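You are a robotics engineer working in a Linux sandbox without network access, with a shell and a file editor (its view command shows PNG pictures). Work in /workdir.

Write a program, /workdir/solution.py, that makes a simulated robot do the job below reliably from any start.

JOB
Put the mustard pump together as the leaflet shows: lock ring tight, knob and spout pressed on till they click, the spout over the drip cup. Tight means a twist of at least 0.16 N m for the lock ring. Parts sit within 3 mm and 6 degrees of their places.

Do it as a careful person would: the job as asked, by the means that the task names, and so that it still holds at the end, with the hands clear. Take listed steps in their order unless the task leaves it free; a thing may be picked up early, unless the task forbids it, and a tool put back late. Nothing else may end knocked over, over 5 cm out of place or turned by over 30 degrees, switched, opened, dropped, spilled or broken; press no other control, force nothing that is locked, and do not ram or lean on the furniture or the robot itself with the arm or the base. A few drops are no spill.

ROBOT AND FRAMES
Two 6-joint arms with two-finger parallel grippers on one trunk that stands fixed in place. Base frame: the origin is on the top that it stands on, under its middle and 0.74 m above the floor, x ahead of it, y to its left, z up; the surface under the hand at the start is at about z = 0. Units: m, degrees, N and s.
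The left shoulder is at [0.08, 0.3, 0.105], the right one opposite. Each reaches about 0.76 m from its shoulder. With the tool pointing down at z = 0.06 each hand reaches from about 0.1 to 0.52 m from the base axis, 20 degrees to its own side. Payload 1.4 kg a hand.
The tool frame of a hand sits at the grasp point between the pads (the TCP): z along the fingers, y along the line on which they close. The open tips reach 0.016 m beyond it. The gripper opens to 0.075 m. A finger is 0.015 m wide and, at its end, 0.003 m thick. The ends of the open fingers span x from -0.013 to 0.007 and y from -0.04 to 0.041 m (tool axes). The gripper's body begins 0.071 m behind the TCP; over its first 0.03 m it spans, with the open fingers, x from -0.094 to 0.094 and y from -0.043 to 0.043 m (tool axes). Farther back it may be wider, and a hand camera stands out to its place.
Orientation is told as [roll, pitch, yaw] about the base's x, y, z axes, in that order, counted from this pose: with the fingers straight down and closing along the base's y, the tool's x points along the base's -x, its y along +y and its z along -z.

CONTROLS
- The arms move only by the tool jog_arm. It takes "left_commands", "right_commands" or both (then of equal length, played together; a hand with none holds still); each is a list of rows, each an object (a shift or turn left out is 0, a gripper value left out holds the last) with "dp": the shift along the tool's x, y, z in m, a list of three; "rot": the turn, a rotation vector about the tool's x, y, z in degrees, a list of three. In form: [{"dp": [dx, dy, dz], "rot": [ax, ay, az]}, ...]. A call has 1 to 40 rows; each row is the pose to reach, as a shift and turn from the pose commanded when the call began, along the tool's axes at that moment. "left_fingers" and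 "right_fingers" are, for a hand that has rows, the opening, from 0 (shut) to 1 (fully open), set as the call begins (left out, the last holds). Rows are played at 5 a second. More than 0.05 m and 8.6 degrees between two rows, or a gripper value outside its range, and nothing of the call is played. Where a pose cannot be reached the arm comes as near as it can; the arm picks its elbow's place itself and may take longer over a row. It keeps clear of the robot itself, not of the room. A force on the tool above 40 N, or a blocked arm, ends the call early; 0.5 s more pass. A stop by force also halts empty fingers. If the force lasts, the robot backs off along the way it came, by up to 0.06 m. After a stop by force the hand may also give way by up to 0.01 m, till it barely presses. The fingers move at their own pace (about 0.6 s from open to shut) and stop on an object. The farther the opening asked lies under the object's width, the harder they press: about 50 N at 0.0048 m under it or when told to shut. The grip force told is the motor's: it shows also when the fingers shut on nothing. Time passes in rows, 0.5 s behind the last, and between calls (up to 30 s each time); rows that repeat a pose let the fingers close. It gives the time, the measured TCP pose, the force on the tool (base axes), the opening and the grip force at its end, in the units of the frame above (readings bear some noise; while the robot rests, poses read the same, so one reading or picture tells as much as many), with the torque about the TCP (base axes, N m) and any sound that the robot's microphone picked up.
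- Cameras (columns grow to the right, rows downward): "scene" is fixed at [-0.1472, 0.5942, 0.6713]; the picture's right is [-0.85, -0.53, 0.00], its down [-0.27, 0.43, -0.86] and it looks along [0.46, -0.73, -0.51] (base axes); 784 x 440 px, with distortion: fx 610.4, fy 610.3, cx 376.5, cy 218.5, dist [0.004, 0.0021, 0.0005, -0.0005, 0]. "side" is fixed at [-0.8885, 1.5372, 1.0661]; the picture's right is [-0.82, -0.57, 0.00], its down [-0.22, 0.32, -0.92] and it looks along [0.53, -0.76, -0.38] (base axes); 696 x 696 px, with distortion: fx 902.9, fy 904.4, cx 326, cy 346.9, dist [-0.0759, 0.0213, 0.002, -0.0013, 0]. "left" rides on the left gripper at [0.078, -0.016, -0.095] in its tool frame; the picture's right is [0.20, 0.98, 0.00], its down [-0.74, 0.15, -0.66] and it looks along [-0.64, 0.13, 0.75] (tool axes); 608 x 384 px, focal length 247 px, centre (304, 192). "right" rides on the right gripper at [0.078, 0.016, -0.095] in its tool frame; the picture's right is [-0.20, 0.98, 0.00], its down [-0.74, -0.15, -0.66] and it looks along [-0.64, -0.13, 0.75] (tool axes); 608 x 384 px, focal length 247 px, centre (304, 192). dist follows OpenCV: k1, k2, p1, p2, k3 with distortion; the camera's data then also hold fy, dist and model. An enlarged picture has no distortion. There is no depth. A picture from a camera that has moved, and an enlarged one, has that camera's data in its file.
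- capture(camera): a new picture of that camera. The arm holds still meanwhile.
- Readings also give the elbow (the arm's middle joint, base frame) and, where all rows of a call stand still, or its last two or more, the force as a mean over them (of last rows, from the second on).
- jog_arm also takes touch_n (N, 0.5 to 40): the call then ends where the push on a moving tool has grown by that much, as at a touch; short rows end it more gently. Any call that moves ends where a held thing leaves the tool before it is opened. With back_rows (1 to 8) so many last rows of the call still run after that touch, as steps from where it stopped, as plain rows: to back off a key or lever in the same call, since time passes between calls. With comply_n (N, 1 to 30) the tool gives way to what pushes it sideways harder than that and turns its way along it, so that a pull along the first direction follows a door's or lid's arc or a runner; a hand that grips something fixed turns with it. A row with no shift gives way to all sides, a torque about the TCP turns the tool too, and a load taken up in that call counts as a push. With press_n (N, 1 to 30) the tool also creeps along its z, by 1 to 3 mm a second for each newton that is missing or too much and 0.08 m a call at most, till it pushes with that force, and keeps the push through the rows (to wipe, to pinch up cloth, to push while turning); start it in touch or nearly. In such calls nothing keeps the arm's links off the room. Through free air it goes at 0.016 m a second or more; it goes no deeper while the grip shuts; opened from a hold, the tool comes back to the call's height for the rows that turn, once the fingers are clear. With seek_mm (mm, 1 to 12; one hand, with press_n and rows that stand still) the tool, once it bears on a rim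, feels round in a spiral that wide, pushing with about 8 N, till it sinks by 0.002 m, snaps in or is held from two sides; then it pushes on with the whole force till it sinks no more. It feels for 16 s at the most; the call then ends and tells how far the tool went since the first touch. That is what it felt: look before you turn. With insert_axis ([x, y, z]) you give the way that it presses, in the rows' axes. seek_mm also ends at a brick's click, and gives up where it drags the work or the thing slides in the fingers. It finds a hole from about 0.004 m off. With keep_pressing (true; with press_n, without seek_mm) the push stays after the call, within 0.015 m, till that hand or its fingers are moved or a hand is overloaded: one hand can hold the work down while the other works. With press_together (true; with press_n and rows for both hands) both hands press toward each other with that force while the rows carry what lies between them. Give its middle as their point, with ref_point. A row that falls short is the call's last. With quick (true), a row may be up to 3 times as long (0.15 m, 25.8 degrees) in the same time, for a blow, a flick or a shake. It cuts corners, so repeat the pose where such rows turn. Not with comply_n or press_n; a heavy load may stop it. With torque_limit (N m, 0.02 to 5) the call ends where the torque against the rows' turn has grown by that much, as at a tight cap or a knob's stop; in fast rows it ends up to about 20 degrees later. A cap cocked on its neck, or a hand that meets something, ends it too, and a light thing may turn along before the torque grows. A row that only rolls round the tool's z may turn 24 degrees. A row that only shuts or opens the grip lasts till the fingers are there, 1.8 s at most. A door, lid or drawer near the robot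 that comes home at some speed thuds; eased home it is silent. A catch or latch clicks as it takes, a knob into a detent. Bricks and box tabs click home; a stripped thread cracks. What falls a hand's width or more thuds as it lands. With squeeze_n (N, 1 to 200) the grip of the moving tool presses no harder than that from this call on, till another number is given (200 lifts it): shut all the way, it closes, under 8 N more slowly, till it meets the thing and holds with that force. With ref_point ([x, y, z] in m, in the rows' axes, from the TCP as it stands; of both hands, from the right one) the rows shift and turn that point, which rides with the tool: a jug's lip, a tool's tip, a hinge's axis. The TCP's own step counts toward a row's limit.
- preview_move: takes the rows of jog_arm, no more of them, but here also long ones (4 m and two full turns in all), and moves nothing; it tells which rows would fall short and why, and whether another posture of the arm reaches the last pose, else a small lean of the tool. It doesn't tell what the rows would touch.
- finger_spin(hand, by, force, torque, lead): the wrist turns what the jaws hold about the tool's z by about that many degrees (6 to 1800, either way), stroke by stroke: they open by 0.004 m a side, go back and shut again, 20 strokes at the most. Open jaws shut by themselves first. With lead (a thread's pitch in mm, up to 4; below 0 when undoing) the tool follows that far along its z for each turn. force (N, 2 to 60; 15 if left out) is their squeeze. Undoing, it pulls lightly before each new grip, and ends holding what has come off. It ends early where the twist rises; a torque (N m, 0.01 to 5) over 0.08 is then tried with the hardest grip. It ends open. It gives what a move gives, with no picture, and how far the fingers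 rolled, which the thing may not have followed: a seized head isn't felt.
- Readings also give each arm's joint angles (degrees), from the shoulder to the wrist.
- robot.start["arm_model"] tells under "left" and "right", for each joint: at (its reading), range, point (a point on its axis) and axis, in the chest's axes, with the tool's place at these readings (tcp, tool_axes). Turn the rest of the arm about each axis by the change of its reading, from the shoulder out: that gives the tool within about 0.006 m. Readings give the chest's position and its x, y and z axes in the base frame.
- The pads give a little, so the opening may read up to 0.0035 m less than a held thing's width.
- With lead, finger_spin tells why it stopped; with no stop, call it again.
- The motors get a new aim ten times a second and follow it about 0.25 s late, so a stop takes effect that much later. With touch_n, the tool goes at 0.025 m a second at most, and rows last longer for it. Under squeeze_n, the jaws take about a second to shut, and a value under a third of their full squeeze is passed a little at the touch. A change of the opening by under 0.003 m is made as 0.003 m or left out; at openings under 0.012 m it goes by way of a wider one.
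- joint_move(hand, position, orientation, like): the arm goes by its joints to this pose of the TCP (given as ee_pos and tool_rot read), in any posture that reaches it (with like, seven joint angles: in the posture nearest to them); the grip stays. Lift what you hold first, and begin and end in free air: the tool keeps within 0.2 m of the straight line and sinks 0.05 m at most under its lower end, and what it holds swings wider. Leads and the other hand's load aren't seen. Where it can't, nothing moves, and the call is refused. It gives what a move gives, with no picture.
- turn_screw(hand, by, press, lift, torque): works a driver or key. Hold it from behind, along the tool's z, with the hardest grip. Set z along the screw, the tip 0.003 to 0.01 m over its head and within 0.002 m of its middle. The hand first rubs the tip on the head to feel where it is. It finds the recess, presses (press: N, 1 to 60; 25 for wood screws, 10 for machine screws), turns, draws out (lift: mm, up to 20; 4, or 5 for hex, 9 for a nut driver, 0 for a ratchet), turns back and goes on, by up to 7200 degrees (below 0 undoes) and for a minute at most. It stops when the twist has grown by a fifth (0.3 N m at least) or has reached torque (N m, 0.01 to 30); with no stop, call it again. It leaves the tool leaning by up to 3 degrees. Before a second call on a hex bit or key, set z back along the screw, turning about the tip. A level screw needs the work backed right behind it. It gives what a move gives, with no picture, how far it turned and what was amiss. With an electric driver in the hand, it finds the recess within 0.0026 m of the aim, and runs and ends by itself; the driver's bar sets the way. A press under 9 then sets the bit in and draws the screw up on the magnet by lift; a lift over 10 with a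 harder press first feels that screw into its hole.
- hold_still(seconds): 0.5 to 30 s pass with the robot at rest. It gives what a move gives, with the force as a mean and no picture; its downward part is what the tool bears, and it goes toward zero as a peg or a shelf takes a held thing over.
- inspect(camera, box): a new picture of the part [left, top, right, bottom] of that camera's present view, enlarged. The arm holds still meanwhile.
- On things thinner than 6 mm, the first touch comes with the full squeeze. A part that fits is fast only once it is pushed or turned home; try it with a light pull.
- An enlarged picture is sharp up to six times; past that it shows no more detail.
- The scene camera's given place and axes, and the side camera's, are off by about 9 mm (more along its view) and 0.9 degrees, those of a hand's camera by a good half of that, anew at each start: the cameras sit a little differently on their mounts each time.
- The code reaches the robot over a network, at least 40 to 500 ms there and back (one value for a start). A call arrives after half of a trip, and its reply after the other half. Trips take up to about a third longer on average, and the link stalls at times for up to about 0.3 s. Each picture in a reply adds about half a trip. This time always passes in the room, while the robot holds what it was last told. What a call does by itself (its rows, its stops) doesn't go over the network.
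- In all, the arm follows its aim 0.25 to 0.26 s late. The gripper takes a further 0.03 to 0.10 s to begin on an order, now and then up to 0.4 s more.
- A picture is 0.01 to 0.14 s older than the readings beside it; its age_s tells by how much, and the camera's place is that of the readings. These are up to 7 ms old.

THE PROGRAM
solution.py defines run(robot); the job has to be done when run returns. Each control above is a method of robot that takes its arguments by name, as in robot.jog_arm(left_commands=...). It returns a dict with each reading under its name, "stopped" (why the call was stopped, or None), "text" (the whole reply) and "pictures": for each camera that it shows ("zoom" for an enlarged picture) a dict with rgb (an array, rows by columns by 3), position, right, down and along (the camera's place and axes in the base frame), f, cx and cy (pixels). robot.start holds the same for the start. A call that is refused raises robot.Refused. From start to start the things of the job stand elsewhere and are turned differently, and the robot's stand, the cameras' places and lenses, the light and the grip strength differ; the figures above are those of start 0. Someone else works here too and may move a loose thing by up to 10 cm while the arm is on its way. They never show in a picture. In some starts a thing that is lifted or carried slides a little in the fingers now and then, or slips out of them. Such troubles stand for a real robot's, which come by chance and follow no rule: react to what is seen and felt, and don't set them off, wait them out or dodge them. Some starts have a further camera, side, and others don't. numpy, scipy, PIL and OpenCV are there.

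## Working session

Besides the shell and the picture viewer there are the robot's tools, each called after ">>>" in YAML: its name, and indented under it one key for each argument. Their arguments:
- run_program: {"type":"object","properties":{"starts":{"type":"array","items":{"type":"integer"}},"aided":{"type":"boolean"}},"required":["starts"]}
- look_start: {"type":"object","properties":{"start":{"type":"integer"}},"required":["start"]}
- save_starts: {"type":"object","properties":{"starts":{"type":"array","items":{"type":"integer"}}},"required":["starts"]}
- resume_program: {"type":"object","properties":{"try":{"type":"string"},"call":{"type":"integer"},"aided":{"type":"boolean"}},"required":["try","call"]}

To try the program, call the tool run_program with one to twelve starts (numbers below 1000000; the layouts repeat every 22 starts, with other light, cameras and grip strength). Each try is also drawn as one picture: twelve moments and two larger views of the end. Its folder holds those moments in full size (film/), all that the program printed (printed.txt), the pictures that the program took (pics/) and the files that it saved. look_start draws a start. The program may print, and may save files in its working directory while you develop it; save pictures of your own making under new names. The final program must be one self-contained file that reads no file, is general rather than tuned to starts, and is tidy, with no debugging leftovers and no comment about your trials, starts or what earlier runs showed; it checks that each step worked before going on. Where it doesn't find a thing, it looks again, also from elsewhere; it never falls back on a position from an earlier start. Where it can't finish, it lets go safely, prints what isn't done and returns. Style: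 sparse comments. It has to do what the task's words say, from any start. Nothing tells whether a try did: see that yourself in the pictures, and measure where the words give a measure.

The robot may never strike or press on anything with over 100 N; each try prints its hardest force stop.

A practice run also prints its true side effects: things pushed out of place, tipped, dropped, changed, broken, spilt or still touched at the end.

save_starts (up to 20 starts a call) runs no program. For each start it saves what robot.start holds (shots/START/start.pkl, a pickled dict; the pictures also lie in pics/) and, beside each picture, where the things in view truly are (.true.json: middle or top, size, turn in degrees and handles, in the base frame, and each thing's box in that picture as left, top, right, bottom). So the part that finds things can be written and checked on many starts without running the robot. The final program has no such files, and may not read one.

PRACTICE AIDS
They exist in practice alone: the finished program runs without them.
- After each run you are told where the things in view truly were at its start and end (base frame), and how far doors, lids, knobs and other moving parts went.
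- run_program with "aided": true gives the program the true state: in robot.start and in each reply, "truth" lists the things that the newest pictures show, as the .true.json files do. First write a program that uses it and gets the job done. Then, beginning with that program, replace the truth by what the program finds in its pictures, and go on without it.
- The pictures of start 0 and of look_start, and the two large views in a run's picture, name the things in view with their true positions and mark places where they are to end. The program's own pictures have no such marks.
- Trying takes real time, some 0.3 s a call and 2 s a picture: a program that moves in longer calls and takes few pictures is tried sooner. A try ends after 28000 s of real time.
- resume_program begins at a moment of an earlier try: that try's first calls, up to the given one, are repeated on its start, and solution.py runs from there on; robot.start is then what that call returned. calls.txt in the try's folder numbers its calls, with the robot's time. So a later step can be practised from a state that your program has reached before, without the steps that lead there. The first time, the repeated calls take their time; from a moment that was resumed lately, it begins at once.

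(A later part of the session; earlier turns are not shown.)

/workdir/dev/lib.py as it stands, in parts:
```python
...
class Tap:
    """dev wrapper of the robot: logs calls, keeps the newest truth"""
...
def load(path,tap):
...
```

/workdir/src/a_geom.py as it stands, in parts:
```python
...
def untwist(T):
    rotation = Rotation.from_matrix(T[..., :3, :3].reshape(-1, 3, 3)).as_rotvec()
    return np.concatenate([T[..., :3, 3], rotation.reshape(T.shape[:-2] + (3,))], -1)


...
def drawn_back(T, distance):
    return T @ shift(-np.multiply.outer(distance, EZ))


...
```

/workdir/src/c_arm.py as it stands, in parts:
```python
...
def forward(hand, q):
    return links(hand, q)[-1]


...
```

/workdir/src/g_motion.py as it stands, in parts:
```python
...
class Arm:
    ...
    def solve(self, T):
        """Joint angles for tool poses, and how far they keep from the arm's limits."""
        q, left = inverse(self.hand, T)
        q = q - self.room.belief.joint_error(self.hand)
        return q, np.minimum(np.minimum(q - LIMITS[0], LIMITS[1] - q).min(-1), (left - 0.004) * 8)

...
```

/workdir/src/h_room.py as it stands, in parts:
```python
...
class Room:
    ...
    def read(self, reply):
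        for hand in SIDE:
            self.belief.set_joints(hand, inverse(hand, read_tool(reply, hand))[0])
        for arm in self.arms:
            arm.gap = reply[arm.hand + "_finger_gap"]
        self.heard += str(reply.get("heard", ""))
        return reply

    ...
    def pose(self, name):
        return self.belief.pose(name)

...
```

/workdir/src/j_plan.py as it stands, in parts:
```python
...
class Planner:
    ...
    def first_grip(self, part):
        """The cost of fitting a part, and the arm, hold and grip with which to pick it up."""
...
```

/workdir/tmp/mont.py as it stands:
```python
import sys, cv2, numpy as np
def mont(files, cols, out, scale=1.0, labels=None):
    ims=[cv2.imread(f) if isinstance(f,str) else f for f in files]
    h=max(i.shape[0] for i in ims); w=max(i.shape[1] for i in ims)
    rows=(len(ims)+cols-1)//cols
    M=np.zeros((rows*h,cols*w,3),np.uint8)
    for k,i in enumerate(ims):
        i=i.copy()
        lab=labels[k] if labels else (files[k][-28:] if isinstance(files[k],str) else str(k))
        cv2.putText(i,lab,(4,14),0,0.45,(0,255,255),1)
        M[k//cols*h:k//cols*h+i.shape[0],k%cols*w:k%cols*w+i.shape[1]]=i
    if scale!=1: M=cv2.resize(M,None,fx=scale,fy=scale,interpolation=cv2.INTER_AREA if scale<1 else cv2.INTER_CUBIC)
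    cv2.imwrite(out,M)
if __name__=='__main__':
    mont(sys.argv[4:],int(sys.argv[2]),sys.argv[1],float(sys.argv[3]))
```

```bash
cd /workdir; cat src/e_see.py src/f_belief.py src/h_room.py
```

```text
# ---------------------------------------------------------------- pictures

BOARD_COLOUR, TABLE_COLOUR = np.array([[-0.45, -0.25, 0.22], [-0.13, -0.12, -0.05]])


def ramp(x, a, b):
    return np.clip((x - a) / (b - a), 0, 1)


def likeness(F, stuff):
    """How much balanced colours (log brightness, red/green, blue/green) look like a stuff."""
    L, a, b = F[..., 0], F[..., 1], F[..., 2]
    if stuff == "yellow":
        return ramp(b, -0.35, -0.6) * ramp(a, 0.75, 0.55)
    if stuff == "red":
        return ramp(a, 0.3, 0.55) * ramp(b, -0.45, -0.25)
    if stuff == "blue":
        return ramp(b - a, 0.12, 0.3)
    if stuff == "black":
        return ramp(L, -0.45, -0.8) * ramp(np.hypot(a, b) - 0.2 * ramp(L, -0.9, -1.4), 0.35, 0.2)
    if stuff == "white":
        return ramp(L, -0.8, -0.5) * ramp(np.hypot(a, b), 0.25, 0.15)
    return np.ones_like(L)


class Picture:
    def __init__(self, data, T=None, blockers=()):
        axes = np.array([data["right"], data["down"], data["along"]], float).T
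        self.told = pose(Rotation.from_matrix(axes).as_matrix(), np.array(data["position"], float))
        self.T = self.told if T is None else T
        self.f, self.c = data["f"], np.array([data["cx"], data["cy"]]) - 0.5
        self.size = np.array(data["rgb"].shape[1::-1])
        self.blockers, self.data = list(blockers), data
        self.levels = [data["rgb"].astype(np.float32)]
        for _ in range(3):
            self.levels.append(cv2.pyrDown(self.levels[-1]))
        self.grey = np.array([5.1, 0.11, -0.12], np.float32)

    def project(self, X):
        Y = apply(inv(self.T), X.reshape(-1, 3)).reshape(X.shape)
        z = np.maximum(Y[..., 2], 1e-3)
        return Y[..., :2] / z[..., None] * self.f + self.c, z

    def rays(self, u):
        return np.c_[(u - self.c) / self.f, np.ones(len(u))]

    def ground(self, u, z):
        """Where the pixels' rays come down to a height, or else a point far along them."""
        d = self.rays(u) @ self.T[:3, :3].T
        return self.T[:3, 3] + d * np.clip((z - self.T[2, 3]) / np.minimum(d[:, 2:], -1e-3), 0.05, 2)

    def inside(self, u, border=2):
        return ((u > border) & (u < self.size - 1 - border)).all(-1)

    def sees(self, X, things=()):
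        ok = self.inside(self.project(X)[0])
        for shape, T, grow in [(s, self.T @ B, 2 * MM) for s, B in self.blockers] + [(s, T, 0.5 * MM) for s, T in things]:
            if ok.any():
                B = inv(T)
                ok[ok] = ~shape.hides(apply(B, X[ok]), apply(B, self.T[None, :3, 3])[0], grow)
        return ok

    def rgb_at(self, u, level=0):
        flat = (u.reshape(-1, 2) / 2 ** level).astype(np.float32)
        grid = np.resize(flat, (len(flat) // 1000 + 1, 1000, 2)) if len(flat) else np.zeros((1, 1, 2), np.float32)
        out = cv2.remap(self.levels[level], grid, None, cv2.INTER_LINEAR, borderMode=cv2.BORDER_REPLICATE)
        return out.reshape(-1, 3)[:len(flat)].reshape(u.shape[:-1] + (3,))

    def colour(self, rgb):
        c = np.log(rgb + 10)
        return np.stack([c.mean(-1), c[..., 0] - c[..., 1], c[..., 2] - c[..., 1]], -1) - self.grey

    def scan(self, u, n, stuff, reach):
        """Edge strength along the normals n through u. Gives strengths, their offsets and the step."""
        step = max(1.0, reach / 20)
        level = int(np.clip(np.log2(step) + 0.3, 0, 3))
        half = int(reach / step) + 4
        s = np.arange(-half, half + 1) * step
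        line = u[:, None] + n[:, None] * s[:, None]
        side = n[:, None, ::-1] * [1.5 * step, -1.5 * step]
        taps = [gaussian_filter1d(self.rgb_at(line + k * side, level), 0.6, axis=1) for k in (-1, 0, 1)]
        mean = sum(taps) / 3
        scale = gaussian_filter1d(mean, 2, axis=1) + 15
        weigh = lambda d: np.hypot(length(d / scale), 2 * length(d / scale - (d / scale).mean(-1, keepdims=True)))
        g = weigh(np.gradient(mean, axis=1))
        across = np.maximum(g - 0.7 * weigh((taps[2] - taps[0]) / 3) - 0.008, 0)
        before, after = np.roll(g, 1, 1), np.roll(g, -1, 1)
        strength = across / (across + 0.04) * (g >= before) * (g > after) * self.inside(line)
        strength[:, :3] = strength[:, -3:] = 0
        inner = self.colour(np.roll(mean, 2, 1))
        for k in np.unique(stuff[stuff >= 0]):
            strength[stuff == k] *= 0.1 + 0.9 * likeness(inner[stuff == k], STUFFS[k])
        fine = np.clip(0.5 * (before - after) / (before - 2 * g + after - 1e-9), -0.5, 0.5)
        return strength, s + fine * step, step


def outline_in(pic, shape, T, things, most):
    """A shape's outline in a picture: pixels, normals, stuff, and the normal shift per twist of the shape."""
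    B = inv(T) @ pic.T
    X, N, stuff = shape.outline(B[:3, 3], most)
    ok = pic.sees(apply(T, X), things)
    X, N, stuff = X[ok], N[ok], stuff[ok]
    Y = (X - B[:3, 3]) @ B[:3, :3]
    n = unit((N @ B[:3, :3])[:, :2])
    plane = np.c_[n, -(n * Y[:, :2]).sum(1) / Y[:, 2]] * pic.f / Y[:, 2:] @ B[:3, :3].T
    return Y[:, :2] / Y[:, 2:] * pic.f + pic.c, n, stuff, np.c_[plane, np.cross(X, plane)]


def rarity(n):
    """Weights that let the few edges at a long thing's ends count as much as its sides."""
    w = 1 / (((n @ (n.T @ n)) * n).sum(1) / len(n) + 0.1)
    return w / w.mean()


class Fit:
    def __init__(self, T, info, score, count):
        self.T, self.info, self.score, self.count = T, info, score, count

    def merit(self):
        return self.score * self.count / (self.count + 15)


def search_pose(shape, T, pics, cov, things, rng):
    """The twist within cov under which the outline meets the most edges."""
    rows = []
    for pic in pics:
        u, n, stuff, J = outline_in(pic, shape, T, things, max(500 // len(pics), 120))
        if len(u) > 5:
            reach = np.clip(3 * np.sqrt(np.percentile(((J @ cov) * J).sum(1), 80)), 4, 200)
            strength, s, step = pic.scan(u, n, stuff, reach)
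            rows.append((strength * rarity(n)[:, None], J / step))
    if not rows:
        return np.zeros(6)
    width = max(r[0].shape[1] for r in rows) + 2
    E = np.vstack([np.pad(e, ((0, 0), ((width - e.shape[1]) // 2,) * 2)) for e, J in rows]).astype(np.float32)
    J = np.vstack([J for e, J in rows])
    root = np.linalg.cholesky(cov + 1e-14 * np.eye(6))
    J, base = (J @ root).astype(np.float32), np.arange(len(E))[:, None] * width
    offsets = np.abs(np.arange(width)[:, None] - np.arange(width))
    z = rng.normal(size=(2500, 6)) * 1.1
    for blur in (2.5, 1.8, 1.3, 1.0, 0.8):
        table = (E[:, None, :] * np.exp(-0.5 * (offsets / blur) ** 2).astype(np.float32)).max(2).ravel()
        at = np.clip(J @ z.T.astype(np.float32) + width / 2, 0, width - 1).astype(np.int32)
        score = table[base + at].mean(0) - 0.004 * (z * z).sum(1)
        best = z[np.argsort(-score)[:30]]
        jitter = np.linalg.cholesky(np.linalg.inv(J.T @ J / len(J) / (0.35 * blur) ** 2 + np.eye(6) * 8))
        z = np.vstack([best, np.repeat(best, 30, 0) + rng.normal(size=(900, 6)) @ jitter.T])
    return root @ best[0]


def fit_pose(shape, T0, pics, cov, things=(), start=None, searches=2, slack=0.3 * MM):
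    """Fits a shape's outline to the edges in the pictures. T0 and cov are what is known beforehand.

    start is another pose and covariance to search from."""
    (T, near), rng = start or (T0, cov), np.random.default_rng(0)
    for k in range(searches):
        T = T @ twist(search_pose(shape, T, pics, near * 0.12 ** k, things, rng))
    prior = np.linalg.inv(cov + 1e-14 * np.eye(6))
    info, score, count = np.zeros((6, 6)), 0.0, 0
    for wide in (2.5, 1.5, 1.0):
        rows = []
        for pic in pics:
            u, n, stuff, J = outline_in(pic, shape, T, things, 500)
            if len(u) > 5:
                tol = np.hypot(0.6, slack * np.median(length(J[:, :3])))
                strength, s, step = pic.scan(u, n, stuff, 3 * tol * wide)
                k = (strength * np.exp(-0.5 * (s / tol / wide / 1.5) ** 2)).argmax(1)[:, None]
                rows.append((J / tol, np.take_along_axis(s, k, 1)[:, 0] / tol, np.take_along_axis(strength, k, 1)[:, 0],
                             rarity(n)))
        if not rows:
            return Fit(T0, np.zeros((6, 6)), 0.0, 0)
        J, e, strength, rare = (np.concatenate(x) for x in zip(*rows))
        d, off = np.zeros(6), untwist(inv(T0) @ T)
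        for _ in range(5):
            w = strength / (1 + ((e - J @ d) / wide) ** 2) ** 2 * min(0.5, 40 * len(rows) / len(e))
            info = (J.T * w) @ J
            d = np.linalg.solve(info + prior, (J.T * w) @ e - prior @ off)
        T = T @ twist(d)
        score, count = np.mean(rare * np.minimum(strength * 1.6, 1) * np.exp(-0.5 * (e - J @ d) ** 2)), len(e)
    return Fit(T, info, score, count)


# ---------------------------------------------------------------- what is known

JOINT_OFFSETS = np.array([0.7, 0.9, 1.2, 2.2, 2.2, 2.2]) * DEG
JOINT_PLAY = np.array([0.12, 0.2, 0.2, 0.35, 0.35, 0.5]) * DEG
JOINT_FLEX = np.array([0.05, 0.3, 0.3, 0.3, 0.2, 0.1]) * DEG


class Belief:
    """A joint Gaussian estimate of frames that hang on one another: hands, cameras and things."""

    def __init__(self):
        self.frames, self.slots, self.q = {}, {}, {}
        self.x, self.P = np.zeros(0), np.zeros((0, 0))

    def __contains__(self, name):
        return name in self.frames

    def renew(self, key, cov, keep=0.0):
        if key not in self.slots:
            self.slots[key] = slice(len(self.x), len(self.x) + 6)
            self.x, self.P = np.pad(self.x, (0, 6)), np.pad(self.P, (0, 6))
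        i = self.slots[key]
        self.x[i] *= keep
        self.P[i] *= keep
        self.P[:, i] *= keep
        self.P[i, i] += cov

    def put(self, name, parent, T, cov):
        """Hangs a frame, whose pose in the room is T, on a parent."""
        self.frames[name] = parent, inv(self.pose(parent)) @ T
        self.renew(name, cov)

    def set_joints(self, hand, q):
        if hand not in self.q:
            self.renew(hand, np.diag(JOINT_OFFSETS ** 2))
        change = np.abs(q - self.q.get(hand, np.inf)).max()
        if change > 0.3 * DEG:
            for kind, size, keep in (("play", JOINT_PLAY, 0.85 * np.exp(-change / (25 * DEG))),
                                     ("flex", JOINT_FLEX, np.exp(-change / (90 * DEG)))):
                self.renew((hand, kind), np.diag(size ** 2) * (1 - keep ** 2), keep)
        self.q[hand] = q

    def joint_error(self, hand, x=None):
        x = self.x if x is None else x
        return sum(x[..., self.slots[key]] for key in (hand, (hand, "play"), (hand, "flex")))

    def pose(self, name, x=None):
        x = self.x if x is None else x
        if name is None:
            return np.eye(4)
        if name in SIDE:
            return forward(name, self.q[name] + self.joint_error(name, x))
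        parent, base = self.frames[name]
        return self.pose(parent, x) @ base @ twist(x[..., self.slots[name]])

    def relation(self, a, b):
        """The pose of b in a's frame, and how it changes with the state."""
        X = self.x + np.eye(len(self.x) + 1, len(self.x), -1) * 1e-6
        T = inv(self.pose(a, X)) @ self.pose(b, X)
        return T[0], untwist(inv(T[0]) @ T[1:]).T / 1e-6

    def doubt(self, a, b):
        A = self.relation(a, b)[1]
        return A @ self.P @ A.T + 1e-12 * np.eye(6)

    def widen(self, a, b, factor):
        """Makes the doubt about b as seen from a so many times as large."""
        PA = self.P @ self.relation(a, b)[1].T
        self.P += (factor ** 2 - 1) * PA @ np.linalg.solve(self.doubt(a, b), PA.T)

    def absorb(self, camera, name, T, info):
        """Takes in that a thing was fitted at T in a camera's frame."""
        x0 = self.x.copy()
        for _ in range(3):
            now, A = self.relation(camera, name)
            PA = self.P @ A.T
            S = A @ PA + 1e-12 * np.eye(6)
            self.x = x0 + PA @ np.linalg.solve(S, untwist(inv(now) @ T) + A @ (self.x - x0))
        self.P -= PA @ np.linalg.solve(np.eye(6) + info @ S, info) @ PA.T
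        self.P = (self.P + self.P.T) / 2


# ---------------------------------------------------------------- the room

def grid(xs, ys, z):
    return np.array([(x, y, z) for x in xs for y in ys], float)


WORKTOP = grid(np.linspace(-0.27, 0.18, 12), np.linspace(-0.42, 0.42, 22), 0.03)
LANDMARKS = np.vstack([grid((-0.15, 0.15), np.linspace(-0.3, 0.3, 7), 0.02), grid((-0.07, 0, 0.07), (-0.06, 0, 0.06), 0.15),
                       grid((-0.15, -0.07, 0.08), (-0.07, 0.07), 0.03)])


def correlation(marks, values):
    """Of each row of marks with the values."""
    share = marks.mean(1)
    return marks @ (values - values.mean()) / len(values) / np.sqrt(share * (1 - share) * values.var() + 1e-5)


def doubt_of(part, T, mm, deg, axes=np.eye(4), pivot=None):
    """A covariance for a part at T, less the turns that leave a round part as it is."""
    cov, A = spread(mm, deg, inv(axes) @ T, part.shape.centre if pivot is None else pivot), np.eye(6)
    for k in () if part in (LID, SPRING, SPOUT) else (3, 4, 5) if part is BALL else (5,):
        A[:, k] = np.r_[np.cross(np.eye(3)[k - 3], part.shape.centre), 0, 0, 0]
    return A @ cov @ A.T + 1e-10 * np.eye(6)


class Room:
    """The robot, what it knows of its surroundings, and its ways of looking."""

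    def __init__(self, robot):
        self.robot, self.belief, self.rng = robot, Belief(), np.random.default_rng(1)
        self.arms, self.mounts, self.lenses, self.greys = [], {}, {}, {}
        self.heard, self.wary, self.leaflet, self.cloths = "", True, (LEAFLET_ANYWHERE, LEAFLET_AT), []
        self.read(robot.start)
        self.arms = [Arm(self, hand) for hand in SIDE]
        for arm in self.arms:
            pic = self.lenses[arm.camera] = Picture(robot.start["pictures"][arm.hand])
            self.mounts[arm.camera] = inv(read_tool(robot.start, arm.hand)) @ pic.T
            self.belief.put(arm.camera, arm.hand, pic.T, spread((3.5, 3.5, 5.5), 0.35))
        pic = self.lenses["scene"] = Picture(robot.start["pictures"]["scene"])
        self.belief.put("scene", None, pic.T, spread((6, 6, 12), 0.6))
        self.belief.put("board", None, shift([0.35, -0.05, 0]), spread((50, 150, 0.3), (0.03, 0.03, 1.5)))
        self.belief.put("well", "board", shift([0.35, -0.05, 0.012]), spread((2, 2, 0.1), (0.03, 0.03, 1)))

    def read(self, reply):
        for hand in SIDE:
            self.belief.set_joints(hand, inverse(hand, read_tool(reply, hand))[0])
        for arm in self.arms:
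            arm.gap = reply[arm.hand + "_finger_gap"]
        self.heard += str(reply.get("heard", ""))
        return reply

    def clicked(self):
        return "snap" in self.heard or "click" in self.heard

    def pose(self, name):
        return self.belief.pose(name)

    def shape(self, name):
        return {"board": BOARD, "well": WELL}.get(name) or name.shape

    def hang(self, part, parent, T, mm, deg, axes=np.eye(4)):
        """Sets where a part is and on what, with the doubt along the given axes."""
        self.belief.put(part, parent, T, doubt_of(part, T, mm, deg, axes))

    def forget(self, part):
        self.belief.frames.pop(part, None)

    def loosen(self, part, mm, deg, axes=np.eye(4)):
        self.belief.renew(part, doubt_of(part, self.pose(part), mm, deg, axes), 1.0)

    def loosen_well(self, mm=2.0, deg=1.5):
        self.belief.renew("well", spread((mm, mm, 0), (0, 0, deg)), 1.0)

    def solids(self, *without):
        """The board, the well and the parts whose places are known."""
        return [(self.shape(name), self.pose(name)) for name in ["board", "well"] + PARTS
                if name in self.belief and name not in without]

    def things(self, *without):
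        """Everything that an arm has to keep clear of."""
        B = self.pose("board")
        round_board = [(s, B @ T) for s, T in [self.leaflet] + self.cloths] + [(s, B) for s in [WALL] + OUTSKIRTS]
        return FIXTURES + round_board + self.solids(*without) + [(UNSEARCHED, np.eye(4))] * self.wary

    def screens(self, *without):
        """What may hide a thing from a camera."""
        return [(BOARD_HOLDERS if s is BOARD else s, T) for s, T in self.solids(*without)] + FIXTURES[1:]

    def picture(self, camera, points=None):
        """A new picture, enlarged round the points if there are any."""
        name, lens = camera.split()[0], self.lenses[camera]
        if points is None:
            data = self.robot.capture(camera=name)["pictures"][name]
        else:
            lens.T = self.pose(camera)
            u = lens.project(points)[0].clip(0, lens.size)
            half = np.minimum(np.maximum(np.ptp(u, axis=0) / lens.size, 1 / 6).max(), 1) * lens.size / 2
            middle = ((u.min(0) + u.max(0)) / 2).clip(half, lens.size - half)
            box = np.r_[middle - half, middle + half].round().astype(int).tolist()
            data = self.robot.inspect(camera=name, box=box)["pictures"]["zoom"]
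        pic = Picture(data)
        pic.camera = camera
        for arm in self.arms:
            if arm.camera == camera:
                self.belief.set_joints(name, inverse(name, pic.told @ inv(self.mounts[camera]))[0])
                pic.blockers = self.blockers(arm, arm.gap)
        pic.T, pic.grey = self.pose(camera), self.greys.get(camera, pic.grey)
        pic.on_board = inv(self.pose("board")) @ pic.T
        pic.blockers += [(s, inv(pic.T) @ T) for arm in self.arms if arm.camera != camera for s, T in arm.solids()]
        return pic

    def blockers(self, arm, gap):
        B = inv(arm.carried(arm.camera))
        return [(FINGERS[side], B @ shift([0, side * gap / 2, 0])) for side in (1, -1)] + [(PALM, B)]

    def observe(self, pic, name, least=0.45, searches=1, without=(), hint=None):
        """Fits a thing in a picture and, if it is really seen there, takes that in. Gives the fit.

        hint is a rough pose of the thing before the camera, from which to search."""
        pic.T = self.pose(pic.camera)
        cov, start = self.belief.doubt(pic.camera, name), None
        if hint is not None:
            start = pic.T @ hint, np.linalg.inv(np.linalg.inv(cov) + np.linalg.inv(spread(10, 2, pivot=inv(hint)[:3, 3] / 2)))
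        attempt = lambda cov, searches: fit_pose(self.shape(name), self.pose(name), [pic], cov, self.screens(name, *without),
                                                 start, searches, (0.3 + 0.5 * (name == "board")) * MM)
        fit = attempt(cov, searches)
        if fit.score < 0.55 and fit.count > 60 and hint is None:
            wider = attempt(9 * cov, 2)
            if wider.score > max(fit.score + 0.15, 0.6) and wider.count > 0.8 * fit.count:
                self.belief.widen(pic.camera, name, 2.5)
                fit = wider
        fit.good = fit.score > least and fit.count > 20
        if fit.good:
            self.belief.absorb(pic.camera, name, inv(pic.T) @ fit.T, 0.25 * ramp(fit.score, 0.25, 0.65) ** 2 * fit.info)
            pic.T = self.pose(pic.camera)
        return fit

    def sight_fingers(self, arm):
        """Finds how the camera sits on the hand, from the open fingers."""
        pic = self.picture(arm.camera, apply(arm.tool(), np.array([[0, 0.06, -0.03], [0, -0.06, -0.03], [0, 0, 0.04]])))
        pic.blockers = []
        fit = fit_pose(OPEN_FINGERS, arm.tool(), [pic], self.belief.doubt(arm.camera, arm.hand))
        if fit.score > 0.6:
            self.belief.absorb(arm.camera, arm.hand, inv(pic.T) @ fit.T, fit.info)
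        return fit.score > 0.6

    def spot_board(self, pic):
        """The board's rough pose before a camera: where it and the jar cover the picture's blue and yellow."""
        u = self.rng.uniform(0, 1, (2500, 2)) * pic.size
        u = u[pic.sees(pic.ground(u, 0.05))]
        F, rays = pic.colour(pic.rgb_at(u, 1)), pic.rays(u).astype(np.float32)
        blue, yellow = ramp(F[:, 2] - F[:, 1], 0, 0.55), likeness(F, "yellow")
        T0, root = inv(pic.T) @ self.pose("board"), np.linalg.cholesky(self.belief.doubt(pic.camera, "board"))
        best, tried, scores = np.zeros(6), np.zeros((0, 6)), np.zeros(0)
        scatter = 1.3 * np.eye(6)
        for count in (900, 400, 300, 300, 200, 200):
            z = best + self.rng.normal(size=(count, 6)) @ scatter.T
            B = inv(T0 @ twist(z @ root.T)).astype(np.float32)
            eye, d = B[:, :3, 3:], B[:, :3, :3] @ rays.T + 1e-9
            lo, hi = ((np.float32(corner)[:, None] * MM - eye) / d for corner in ((-65, -55, 24), (65, 55, 142)))
            jar = np.minimum(lo, hi).max(1) < np.maximum(lo, hi).min(1)
            X = np.abs(eye[:, :2] + d[:, :2] * (0.012 - eye[:, 2:]) / np.minimum(d[:, 2:], -1e-3))
            board = (X[:, 0] < 0.15) & (X[:, 1] < 0.3) & ~jar
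            score = correlation(board, blue) + 0.5 * correlation(jar, yellow) - 0.003 * (z * z).sum(1)
            tried, scores = np.vstack([tried, z]), np.r_[scores, score]
            top = tried[np.argsort(-scores)[:20]]
            best, scatter = top[:5].mean(0), 1.2 * np.linalg.cholesky(np.cov(top.T) + 1e-6 * np.eye(6))
        return T0 @ twist(root @ best)

    def balance(self, pic, board):
        """Sets a picture's grey from the board's colour."""
        X = apply(board, grid(np.linspace(-0.14, 0.14, 15), np.linspace(-0.29, 0.29, 30), 0.012))
        X = X[pic.sees(X, [(WELL, board @ shift([0, 0, 0.012]))])]
        if len(X) > 40:
            pic.grey = pic.grey + np.median(pic.colour(pic.rgb_at(pic.project(X)[0])), axis=0) - BOARD_COLOUR

    def register(self, pic):
        """Sets a picture right by the well and the board. Tells whether either was seen."""
        pic.T = self.pose(pic.camera)
        unsure = np.trace(self.belief.doubt("board", pic.camera)[3:, 3:]) > (1.2 * DEG) ** 2 or not self.greys
        board = self.spot_board(pic) if unsure else inv(pic.T) @ self.pose("board")
        self.balance(pic, pic.T @ board)
        seen = False
        for name in ("well", "board", "well"):
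            hint = board @ inv(self.pose("board")) @ self.pose(name) if unsure and not seen else None
            seen |= self.observe(pic, name, 0.5 if unsure else 0.42, 2, hint=hint).good
        if seen:
            self.balance(pic, self.pose("board"))
            self.greys[pic.camera] = pic.grey
        pic.on_board = inv(self.pose("board")) @ pic.T
        return seen

    def placed(self, pics):
        """Brings earlier pictures up to date with the board's place."""
        for pic in pics:
            pic.T = self.pose("board") @ pic.on_board
        return pics

    def fit_leaflet(self, pics):
        B = self.pose("board")
        fit = fit_pose(CARD, B @ LEAFLET_AT, self.placed(pics), spread((7, 30, 0.7), (0.05, 0.1, 1.5), LEAFLET_AT),
                       self.screens("board"), searches=3, slack=2 * MM)
        if fit.score > 0.6:
            self.leaflet = LEAFLET, inv(B) @ fit.T

    def high_views(self, arm, cells, count=250):
        """Random postures well above the table: joint angles, and how well each shows each cell."""
        q = self.rng.uniform(np.array([-70, -40, 45, 35, 45, -112]) * DEG, np.array([80, 45, 125, 84, 135, 112]) * DEG,
                             (40 * count, 6))
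        C = arm.tool(q) @ arm.carried(arm.camera)
        Y = apply(inv(C), cells[:: len(cells) // 20 + 1])
        ahead = ((np.abs(Y[..., 0]) < Y[..., 2]) & (np.abs(Y[..., 1] / Y[..., 2] + 0.35) < 0.4)).mean(1)
        low = moved(arm.tool(q), hand_balls(arm.hand, OPENING, False))
        height = (low[..., 2] - low[..., 3]).min(1)
        keep = np.flatnonzero((ahead > 0.3) & (height > 0.19) & (height < 0.32))[:2 * count]
        keep = keep[arm.room_left(q[keep], self.things() + [arm.other.cloud()], OPENING) > 0.035][:count]
        lens, worth = self.lenses[arm.camera], []
        lens.blockers = self.blockers(arm, OPENING)
        for lens.T in C[keep]:
            ray = lens.T[:3, 3] - cells
            worth.append(lens.sees(cells, self.solids("board")) * (unit(ray)[:, 2] * 0.35 / length(ray).clip(0.3)) ** 2)
        return q[keep], C[keep, :3, 3], np.array(worth)

    def survey(self, arm, cells, count, pics):
        """Takes pictures from above that add the most to what the pictures so far show of the cells."""
        q, eyes, worth = self.high_views(arm, cells)
        if not len(q):
            return
        rays = unit(eyes[:, None] - cells)
        for _ in range(count):
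            known = np.zeros(worth.shape)
            for pic in pics:
                alike = ramp((rays * unit(pic.T[:3, 3] - cells)).sum(-1), 0.5, 1)
                known += pic.sees(cells, self.solids("board")) * (0.3 + alike)
            gain = (worth * np.exp(-known)).sum(1)
            k = (gain * (1 - 0.05 * np.abs(q - arm.q).max(1))).argmax()
            worth[np.abs(q - q[k]).max(1) < 20 * DEG] = 0
            try:
                arm.travel(q[k], OPENING)
            except NoWay:
                continue
            pic = self.picture(arm.camera)
            if self.register(pic):
                pics.append(pic)
            else:
                self.belief.renew(arm.hand, np.diag(JOINT_OFFSETS ** 2) / 4, 1.0)

    def post(self, arm, points, avoid=(), beside=(), without=(), height=(10, 60), distance=(0.2, 0.33)):
        """Brings an arm to where its camera sees the points well, and across the views from beside."""
        middle, n, rng = points.mean(0), 5000, self.rng
        rays = (turn(EZ, rng.uniform(-np.pi, np.pi, n)) @ turn(EY, np.pi / 2 + rng.uniform(*height, n) * DEG)
                @ turn(EZ, rng.uniform(-np.pi, np.pi, n)))
        C = shift(middle) @ rays @ shift(-np.outer(rng.uniform(*distance, n), EZ)) @ turn(EX, -15 * DEG)
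        q, margin = arm.solve(C @ inv(arm.carried(arm.camera)))
        q = np.vstack([arm.q, q[margin > 5 * DEG][:500]])
        q = q[arm.room_left(q, self.things() + [arm.other.cloud(), *avoid], OPENING) > 0.028][:150]
        lens, screens, worth = self.lenses[arm.camera], self.screens(*without) + arm.other.solids() + list(avoid), []
        lens.blockers = self.blockers(arm, OPENING)
        for lens.T in arm.tool(q) @ arm.carried(arm.camera):
            ray = lens.T[:3, 3] - middle
            across = [length(np.cross(unit(ray[:2]).tolist() + [0], unit((eye - middle) * [1, 1, 0]))) for eye in beside]
            worth.append(lens.sees(points, screens).mean() * (0.5 + 0.5 * min(across, default=1)) - 0.5 * length(ray))
        for k in np.argsort(0.06 * np.abs(q - arm.q).max(1) - worth - 0.06 * (q == arm.q).all(1))[:3]:
            try:
                return arm.travel(q[k], OPENING)
            except NoWay:
                pass

    def around(self, name, T=None, margin=0.012):
        """The corners of a box round a thing."""
        shape = self.shape(name)
        lo, hi = shape.lo - margin, shape.hi + margin
        corners = np.vstack([grid((lo[0], hi[0]), (lo[1], hi[1]), z) for z in (lo[2], hi[2])])
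        return apply(self.pose(name) if T is None else T, corners)

    def calibrate(self):
        """Raises the arms, finds the board and takes the first pictures of it."""
        for arm in self.arms:
            up = arm.solve(raised(arm.tool(), 0.07))[0].clip(LIMITS[0], LIMITS[1] - 3 * DEG)
            arm.follow(arm.rows([up, np.r_[up[0], RAISED[1:]], np.r_[REST[0], RAISED[1:]], REST]), fingers=OPENING)
        scene = self.overview()
        pics = [scene] if self.register(scene) else []
        for arm in self.arms:
            self.sight_fingers(arm)
            self.survey(arm, apply(self.pose("board"), LANDMARKS), 1, pics)
            self.survey(arm, apply(self.pose("board"), WORKTOP), 4, pics)
            self.sight_fingers(arm)
            arm.park()
        self.fit_leaflet(pics)
        return pics

    def look_round(self, cells, pics, arms):
        """Adds pictures of the cells from the arms that are near them."""
        for arm in arms:
            if (SIDE[arm.hand] * cells[:, 1]).max() > -0.1:
                self.survey(arm, cells, 3, self.placed(pics))
            arm.park()
        scene = self.overview()
        return pics + [scene] if self.register(scene) else pics

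    def overview(self):
        return self.picture("scene", apply(self.pose("scene"), np.array([[-1, -1, 0.1], [1, 1, 0.1]])))
```

```bash
cd /workdir; cat src/i_find.py; cat tmp/sm.sh tmp/lg.sh
```

```text
# ---------------------------------------------------------------- finding the parts

CELL = 3 * MM
REGION = np.array([[-0.33, -0.49, 0], [0.23, 0.43, 0.15]])
LOOKS = ["white", "black", "steel", "red", "yellow"]
TILTS_AT_REST = {BALL: (0,), SPRING: (0, 90), LID: (0, 6), KNOB: (0, 15, 65, 180), RING: (0, 18, 90, 180),
                 BARREL: (0, 87, 180), CUP: (0, 15, 90, 180), PLUNGER: (0, 45, 95), SPOUT: (0, -95, 95, -112, 112, -80, 80)}
NEIGHBOURHOOD = grid(np.linspace(-0.12, 0.12, 9), np.linspace(-0.12, 0.12, 9), 0.03)
HOLDERS = {BALL: BALL_STAND + 23 * EZ, SPRING: SPRING_HOLDER + 12 * EZ}


def looks(pic, screens, behind):
    """For each pixel, how much it looks like each stuff and, last, whether it counts."""
    w, h = pic.size
    u = np.stack(np.meshgrid(np.arange(1.5, w, 4), np.arange(1.5, h, 4)), -1)
    X = pic.ground(u.reshape(-1, 2), 0.013)
    shown, pale = (cv2.resize(m.reshape(u.shape[:2]).astype(np.float32), None, fx=4, fy=4)[:h, :w]
                   for m in (pic.sees(X, screens), X[:, 0] > behind))
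    F = pic.colour(cv2.GaussianBlur(pic.levels[0], (0, 0), 0.8))
    L, a, b = np.moveaxis(F, -1, 0)
    table = ramp(-a - b, 0.09, 0.145) * ramp(L, -1.0, -0.7)
    grey, dark = (1 - table) * ramp(b - a, 0.38, 0.26) * ramp(a - b, 0.3, 0.15), ramp(L, -0.55, -0.85)
    usual = pic.colour(cv2.medianBlur(pic.data["rgb"], 31).astype(np.float32))
    odd = np.min([length((F - c) * [1, 2.5, 2.5]) for c in (usual, BOARD_COLOUR, TABLE_COLOUR)], axis=0)
    mirror = ramp(odd, 0.1, 0.25) * ramp(a - b, 0.3, 0.15)
    paper = pale * (1 - dark)
    maps = [grey * ramp(L, -0.9, -0.6) * (1 - paper), np.maximum(grey, ramp(L, -0.95, -1.3) * (a < 0.2)) * dark,
            np.maximum(grey, 0.9 * mirror) * (1 - 0.6 * paper), likeness(F, "red"), likeness(F, "yellow"), 1 + 0 * L]
    weight = cv2.erode(shown, np.ones((3, 3))) * (1 - 0.6 * paper * grey)
    return (np.stack(maps, -1) * weight[..., None]).astype(np.float32)


class Volume:
    """For each small cube of a region, the share of the pictures that show each stuff there."""

    def __init__(self, pics, lo, hi, screens, behind):
        self.lo, self.size = lo, ((hi - lo) / CELL).astype(int)
        nx, ny, nz = self.size
        sums = np.zeros((nz, ny, nx, len(LOOKS) + 1), np.float32)
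        for pic in pics:
            maps = looks(pic, screens, behind)
            P = np.array([[pic.f, 0, pic.c[0]], [0, pic.f, pic.c[1]], [0, 0, 1]]) @ (inv(pic.T) @ pose(CELL * np.eye(3), lo))[:3]
            depth = (P[2, 0] * np.arange(nx) + P[2, 1] * np.arange(ny)[:, None]).astype(np.float32)
            for k in range(nz):
                H = np.c_[P[:, :2], P[:, 2] * k + P[:, 3]]
                layer = cv2.warpPerspective(maps, H, (nx, ny), flags=cv2.INTER_LINEAR | cv2.WARP_INVERSE_MAP)
                sums[k] += layer * (depth > 0.06 - H[2, 2])[..., None]
        self.views = sums[..., -1].T
        self.share = np.ascontiguousarray((sums[..., :-1] / (sums[..., -1:] + 0.25)).T)

    def at(self, X, stuff):
        i = np.rint((X - self.lo) / CELL).astype(np.int32)
        inside = ((i >= 0) & (i < self.size)).all(-1)
        return self.share[stuff, i[..., 0] * inside, i[..., 1] * inside, i[..., 2] * inside] * inside

    def match(self, part, tilt, Ts):
        """How well a part at each pose fills its stuff and leaves free air round it."""
        X, stuff, expected = template(part, tilt)
        share, count = self.at(apply(Ts, X), stuff), len(X) - len(expected)
        return share[:, :count].mean(1) * (1 - ramp(share[:, count:], expected + 0.15, 0.9).mean(1)) ** 1.5

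    def clear(self, shape, T):
        """Takes out what a known thing accounts for."""
        i = np.argwhere(self.share.max(0) > 0.2)
        X = apply(inv(T), self.lo + CELL * i)
        near = ((X > shape.lo - 0.005) & (X < shape.hi + 0.005)).all(1)
        i = i[near][shape.distance(X[near], False) < (2 if shape is BOARD else 5) * MM].T
        self.share[:, i[0], i[1], i[2]] = 0

    def leads(self, part):
        """The spots where most of a part's stuff is seen that nothing accounts for."""
        seen = ramp(self.share[template(part, 0)[1][0], :, :, 1:9], 0.7, 0.95) * (self.views[:, :, 1:9] > 1.5)
        mass = gaussian_filter(seen.mean(2), 6, mode="constant")
        i = np.argwhere((mass == maximum_filter(mass, 31)) & (mass > 0.01))
        return np.c_[self.lo[:2] + CELL * i, np.full(len(i), 0.02)][np.argsort(-mass[i[:, 0], i[:, 1]])]

    def cloths(self):
        """Balls that fill what is red or yellow and stands on the table."""
        coloured = (self.share[3:].max(0) > 0.7) & (self.views > 1.5)
        X = self.lo + CELL * (np.argwhere(np.logical_and.accumulate(coloured[::5, ::5, 2::4], axis=2)) * [5, 5, 4] + [0, 0, 2])
        return np.c_[X, np.full(len(X), 0.006)]


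def rest(part, tilt):
    """A part lying at a tilt, centred over the origin with its lowest point at zero."""
    T = turn(EX, tilt * DEG) @ shift(-part.shape.centre)
    return raised(T, -moved(T, part.balls)[:, 2].min())


@cache
def template(part, tilt, count=80):
    """Points just inside a part and then just outside it, the stuff nearest to each, and the share
    of the views from above in which those outside are seen against the part."""
    shape, T = part.shape, rest(part, tilt)
    X = np.random.default_rng(0).uniform(shape.lo - 0.011, shape.hi + 0.011, (8000, 3))
    X = X[(np.abs(shape.distance(X, False) - 8 * MM) < 3 * MM) & (apply(T, X)[:, 2] > 0)]
    views = (turn(EZ, np.arange(10) * 2.4) @ turn(EY, np.linspace(15, 55, 10) * DEG))[:, :3, 2] @ T[:3, :3]
    expected = np.mean([shape.hides(X - 0.2 * v, 9 * v, MM) for v in views], axis=0)
    X, expected = X[expected < 0.35][:count], expected[expected < 0.35][:count]
    stuffs, d = zip(*shape.distances(X, False))
    stuff, d = np.array([LOOKS.index(s) for s in stuffs])[np.argmin(d, 0)], np.min(d, 0)
    outward = unit(np.transpose([shape.distance(X + 1e-5 * e, False) - d for e in np.eye(3)]) * 1e5)
    return np.vstack([X - outward * (d[:, None] + 3 * MM), X]), np.r_[stuff, stuff], expected


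def apart(part, A, B):
    """How far a part is moved between poses, not counting turns that leave it as it is."""
    X = part.shape.centre + np.diag(part.shape.hi - part.shape.centre) * [not part.round, not part.round, part is not BALL]
    return length(apply(A, np.vstack([X, 2 * part.shape.centre - X])) - apply(B, np.vstack([X, 2 * part.shape.centre - X]))).max(-1)


def doubt_at_rest(part, tilt, T, mm, deg):
    flat = tilt in (0, 65, 87, 90, 95, -95, 180)
    return doubt_of(part, T, (mm, mm, mm * (0.3 if flat else 1)), (0.1 * deg, 0.1 * deg, deg) if flat else deg)


class Finder:
    def __init__(self, room):
        self.room = room

    def guesses(self, volume, part, floors):
        """The tilts and poses at which a part matches the volume best."""
        step, found = 1 + (part is LID), []
        xy = grid(*(volume.lo[k] + CELL * np.arange(0, volume.size[k], step) for k in (0, 1)), 0)
        for floor in floors:
            k = int((floor - volume.lo[2]) / CELL)
            low = volume.share[template(part, 0)[1].min(), :, :, k + 1:k + 6].max(2)
            near = xy[maximum_filter(low, 7 + 16 * (part in (PLUNGER, SPOUT, KNOB, BARREL)))[::step, ::step].ravel() > 0.5]
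            for tilt in TILTS_AT_REST[part]:
                X, stuff, expected = template(part, tilt)
                for yaw in [0] if part.round and tilt % 180 == 0 else np.arange(0, 360, 12):
                    T, places = raised(turn(EZ, yaw * DEG) @ rest(part, tilt), floor), near
                    for k in (slice(0, 4), slice(4, 16)):
                        places = places[volume.at(places[:, None] + apply(T, X[k]), stuff[k]).mean(1) > 0.35]
                    score = volume.match(part, tilt, shift(places) @ T) - 0.04 * (tilt != 0)
                    found += [(score[k], tilt, shift(places[k]) @ T) for k in np.argsort(-score)[:15]]
        kept = []
        for score, tilt, T in sorted(found, key=lambda f: -f[0])[:2500]:
            same = np.array([K for t, K in kept if t == tilt]).reshape(-1, 4, 4)
            close = length((same - T) @ np.r_[part.shape.centre, 1]) < 0.04
            if len(same) < 8 and close.sum() < 1 + 2 * (part is PLUNGER and tilt > 0) and (apart(part, same, T) > 0.02).all():
                kept.append((tilt, T))
        return kept + [(tilt, about(apply(T, part.shape.centre[None])[0], turn(EZ, np.pi)) @ T) for tilt, T in kept
                       if part is LID or part is BARREL and tilt % 180]

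    def rate(self, volume, part, tilt, Ts):
        """The match, less what speaks against a pose: floating, sinking in, or an odd tilt."""
        supports = [(TABLE, np.eye(4))] + self.room.solids(part)
        gap = clearance(supports, moved(Ts, part.balls), 0.02)
        odd = 0.05 * (tilt != 0 and part is not SPOUT) + 0.1 * (lean(Ts) > 135 * DEG) * (part is not KNOB)
        return volume.match(part, tilt, Ts) - 0.3 * ramp(np.abs(gap), 2 * MM, 0.015) - odd

    def refine(self, volume, part, tilt, T):
        for size in (1, 1, 0.6, 0.3):
            root = np.linalg.cholesky(doubt_at_rest(part, tilt, T, 2.5 * size, 6 * size))
            Ts = T @ twist(np.vstack([np.zeros(6), self.room.rng.normal(size=(100, 6)) @ root.T]))
            best = Ts[np.argsort(-self.rate(volume, part, tilt, Ts))[:6]]
            T = best[0] @ twist(untwist(inv(best[0]) @ best).mean(0))
        return self.rate(volume, part, tilt, T[None])[0], tilt, T

    def confirm(self, part, tilt, T, pics):
        """Fits a part's outline in the pictures that show it best."""
        screens, X = self.room.screens(part), apply(T, part.balls[::-3, :3])
        worth = [pic.sees(X, screens).mean() ** 2 * (pic.f / length(pic.T[:3, 3] - X[0])) ** 0.5 for pic in pics]
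        best = [pics[k] for k in np.argsort(worth)[::-1][:5] if worth[k] > 0]
        return fit_pose(part.shape, T, best, doubt_at_rest(part, tilt, T, 2.5, 5), screens, slack=1.2 * MM)

    def candidates(self, volume, part, pics):
        """Rated fits of a part, the best first."""
        if part in HOLDERS:
            T = self.room.pose("board") @ shift(HOLDERS[part] * MM)
            fit = max((self.confirm(part, 0, T @ spin, pics) for spin in SPINS[::9]), key=Fit.merit)
            if fit.merit() > 0.4 and volume.at(apply(fit.T, template(part, 0)[0][:80]), template(part, 0)[1][0]).mean() > 0.4:
                return [(1 + fit.merit(), 0, fit)]
        guesses = sorted((self.refine(volume, part, *guess) for guess in self.guesses(volume, part, (0, 0.012))), key=lambda g: -g[0])
        fits = [(tilt, self.confirm(part, tilt, T, pics)) for score, tilt, T in guesses[:12] if score > guesses[0][0] - 0.25]
        return sorted(((self.rate(volume, part, tilt, fit.T[None])[0] + fit.merit(), tilt, fit) for tilt, fit in fits), key=lambda c: -c[0])

    def volume(self, pics, lo, hi):
        room, (leaflet, at) = self.room, self.room.leaflet
        B = room.pose("board")
        volume = Volume(room.placed(pics), lo, hi, room.screens("board"), (B @ at)[0, 3])
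        for shape, T in room.solids() + [(leaflet, B @ at @ shift([0.004, 0, 0]))]:
            volume.clear(shape, T)
        return volume

    def accept(self, part, tilt, fit):
        self.room.belief.put(part, "board", fit.T, doubt_at_rest(part, tilt, fit.T, 2, 3))

    def look_closer(self, part, spot):
        """Looks for a part round a spot, in enlarged pictures from three sides. Tells whether it is there."""
        room, pics, size = self.room, [], max(part.shape.radius, 0.05)
        arm = room.arms[int(spot[1] < 0)]
        points = spot + np.vstack([grid((-size, size), (-size, size), z) for z in (-0.02, max(spot[2], 0.04))])
        for _ in range(3):
            room.post(arm, points, beside=[pic.T[:3, 3] for pic in pics], without=[part], height=(35, 80))
            if room.register(room.picture(arm.camera)):
                pics.append(room.picture(arm.camera, points))
        reach = np.array([size + 0.045, size + 0.045, 0])
        found = self.candidates(self.volume(pics, spot * [1, 1, 0] - reach, spot * [1, 1, 0] + reach + 0.15 * EZ), part, pics)
        if len(pics) > 1 and found and found[0][0] > 0.95:
            self.accept(part, *found[0][1:])
        return part in room.belief

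    def find(self, parts, pics):
        """Finds parts in the pictures, and looks closer where they leave a doubt."""
        room, doubts = self.room, {}
        volume = self.volume(pics, *(REGION + room.pose("board")[:3, 3] * [1, 1, 0]))
        for part in sorted(parts, key=list(TILTS_AT_REST).index):
            (score, tilt, fit), *others = self.candidates(volume, part, pics) or [(0, 0, None)]
            if score > 0.95:
                self.accept(part, tilt, fit)
                volume.clear(part.shape, fit.T)
            if score < 1.15 or any(s > score - 0.06 and apart(part, f.T, fit.T) > 6 * MM for s, t, f in others):
                doubts[part] = [apply(fit.T, part.shape.centre[None])[0]] if score > 0.85 else []
        balls = moved(inv(room.pose("board")), volume.cloths())
        if KNOB in room.belief and not room.cloths and (np.abs(balls[:, 1]) > 0.36).any():
            room.cloths = [(Cloud(balls[np.abs(balls[:, 1]) > 0.36]), np.eye(4))]
        for part, spots in doubts.items():
            room.forget(part)
            any(self.look_closer(part, spot) for spot in spots + list(volume.leads(part)[:3]))

    def search(self, parts, pics=()):
        """Finds parts: in the pictures given or round their last place, and then everywhere from new sides."""
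        room, pics = self.room, list(pics)
        near = [room.pose(part)[:3, 3] * [1, 1, 0] + NEIGHBOURHOOD for part in parts if part in room.belief]
        room.wary = True
        for part in parts:
            room.forget(part)
        for cells in ([None] if pics else near) + [apply(room.pose("board"), WORKTOP)] * 2:
            if cells is not None:
                pics = room.look_round(cells, pics, room.arms)
            self.find([part for part in parts if part not in room.belief], pics)
            if all(part in room.belief for part in parts):
                room.wary = False
                return
        raise Lost("not found: " + ", ".join(part.name for part in parts if part not in room.belief))

    def find_well(self):
        """Finds the well, with what is on it, after it was moved."""
        room = self.room
        pics = room.look_round(room.pose("well")[:3, 3] + NEIGHBOURHOOD, [], [arm for arm in room.arms if not arm.held])
        offsets = room.rng.uniform(-1, 1, (6000, 6)) * [0.11, 0.11, 0, 0, 0, 0.5]
        jar = np.vstack([grid(np.linspace(-0.06, 0.06, 4), np.linspace(-0.05, 0.05, 4), z) for z in (0.03, 0.07, 0.12)])
        Ts = room.pose("well") @ twist(offsets)
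        yellow = sum(likeness(pic.colour(pic.rgb_at(pic.project(apply(Ts, jar))[0], 1)), "yellow").mean(1) for pic in room.placed(pics))
        fit = max((fit_pose(WELL, T, pics, spread((8, 8, 0.3), (0.1, 0.1, 8)), FIXTURES[1:], slack=MM)
                   for T in Ts[np.argsort(-yellow)[:12]]), key=Fit.merit)
        if fit.merit() < 0.4:
            raise Lost("not found: well")
        room.belief.put("well", "board", fit.T, spread((2, 2, 0.1), (0.03, 0.03, 1.5)))
#!/bin/bash
# sm.sh RUN : summary of the main events
for d in /workdir/runs/$1*; do echo "== $(basename $d)"; grep -E "${2:-TROUBLE|GAVE|END|DONE|SLIP|ONWARD (hand|put)|CLOSER|PEER.*False|WIDEN.*WIDEN|SITS False|STOPPED|lowered False}" $d/log.txt | sed 's/  */ /g; s/\[ /[/g; s/ \]/]/g; s/\b0\././g' | cut -d' ' -f1,4- | cut -c1-${W:-170}; tail -1 $d/log.txt | cut -d' ' -f1-3; done
#!/bin/bash
# lg.sh RUN [from-pattern] : compact log
f=$(ls -d /workdir/runs/$1*|tail -1)/log.txt
awk -v p="${2:-=====}" 'index($0,p){f=1} f' $f | sed 's/  */ /g; s/\[ /[/g; s/ \]/]/g; s/ score / /; s/ moved / /; s/ deg$//' | cut -d' ' -f1,4- | cut -c1-${W:-220}
```

```bash
cd /workdir; W=200 tmp/lg.sh 035_start11 | awk '{n=substr($1,2)+0} n>=290&&n<=320' | cut -c1-150 | head -40
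cat > solution.py <<'E'
exec(open('/workdir/dev/lib.py').read())
def run(robot):
    tap=Tap(robot); job=load('/workdir/runs/035_start11/s_plunger.pkl',tap); room=job.room
    cost,arm,hold,G=job.plan.first_grip(RING)
    print(cost,arm.hand,arm.solve(room.pose(RING)@G)[0]/DEG)
    def prev(qs):
        steps=untwist(inv(forward(arm.hand,arm.aim+arm.bend))@forward(arm.hand,np.array(qs)))
        r=robot.preview_move(**{arm.hand+'_commands':[{"dp": s[:3].tolist(), "rot": (s[3:] / DEG).tolist()} for s in steps]})
        print({k:v for k,v in r.items() if k not in('pictures','truth')})
    prev([arm.solve(drawn_back(room.pose(RING)@G,b))[0] for b in (0.12,0.05,0.025,0)])
    prev([np.array([-20,-10,110,65,81,-45])*DEG,np.array([-20,-27,134,65,81,-45])*DEG])
    prev([np.array([-20,-10,110,65,81,-45])*DEG])
E
```

```text
#290 obs r:lid 0.76/158 0.9 | r:arrel 0.79/117 0.6 | l:lid 0.67/233 0.5 | l:arrel 0.87/91 0.2 | s:well 0.78/34 1.1 | s:lid 0.70/274 0.1 | s:arrel 0.87
#290 SITS True aside 0.7 h -0.4
#290 DONE plunger [17.9 -0.2 136.4] yaw -10.0 lean 0.2 truth [0.393, -0.205, 0.189] yaw -156.0 tilt 0 well [0.34, -0.206] -90.0
#290 SAVED s_plunger
#290 ===== lock ring
#290 GRASP lock ring right 0 tilt 12 [214.8 -354.5 8.4] yaw 73.9 lean 17.7
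#291 travel r [-20 -27 134 65 81 -45] [1.18 -0.29 -0.29]
#295 obs r:well 0.62/176 0.7 | r:board 0.76/280 0.4 | r:well 0.62/174 0.2 | WIDEN | r: ring 0.78/121 1.3 | s: ring 0.75/112 3.4
#295 settle r [3.44 -0.26 8.91]
#298 obs r: ring 0.82/138 2.1
#298 settle r [-13.19 -5.45 23.49]
#301 obs r: ring 0.87/137 0.6
#301 settle r [-12.9 -5.31 22.95]
#304 obs r: ring 0.87/137 0.2
#304 settle r [-12.87 -5.16 22.63]
#305 obs r: ring 0.85/137 0.2
#305 TROUBLE Failed the hand does not get to the lock ring truth [0.217, -0.352, 0.021] yaw -81.0 tilt 22 well [0.34, -0.206] -90.0
#309 grip r 71.6 0.2
#310 glide r z 88.7 [30.95 10.24 -37.86] F [-2.4, 0.5, -4.3] T [-0.01, -0.09, 0.04]
#311 obs r: ring 0.88/137 1.5
#311 GRASP lock ring right 0 tilt 20 [222.9 -352.5 9.7] yaw 75.2 lean 21.9
#312 TROUBLE Failed the right arm fell short truth [0.216, -0.352, 0.021] yaw -80.0 tilt 21 well [0.34, -0.206] -90.0
#316 grip r 70.9 0.1
#317 glide r z 76.7 [31.84 3.36 -33.08] F [2.5, -1.2, 1.4] T [0.02, 0.04, 0.1]
#318 obs r: ring 0.89/61 4.0
#318 GRASP lock ring right 0 tilt 23 [221.3 -352.2 10.5] yaw 75.2 lean 21.7
#319 TROUBLE Failed the right arm fell short truth [0.216, -0.352, 0.021] yaw -80.0 tilt 21 well [0.34, -0.206] -90.0
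```

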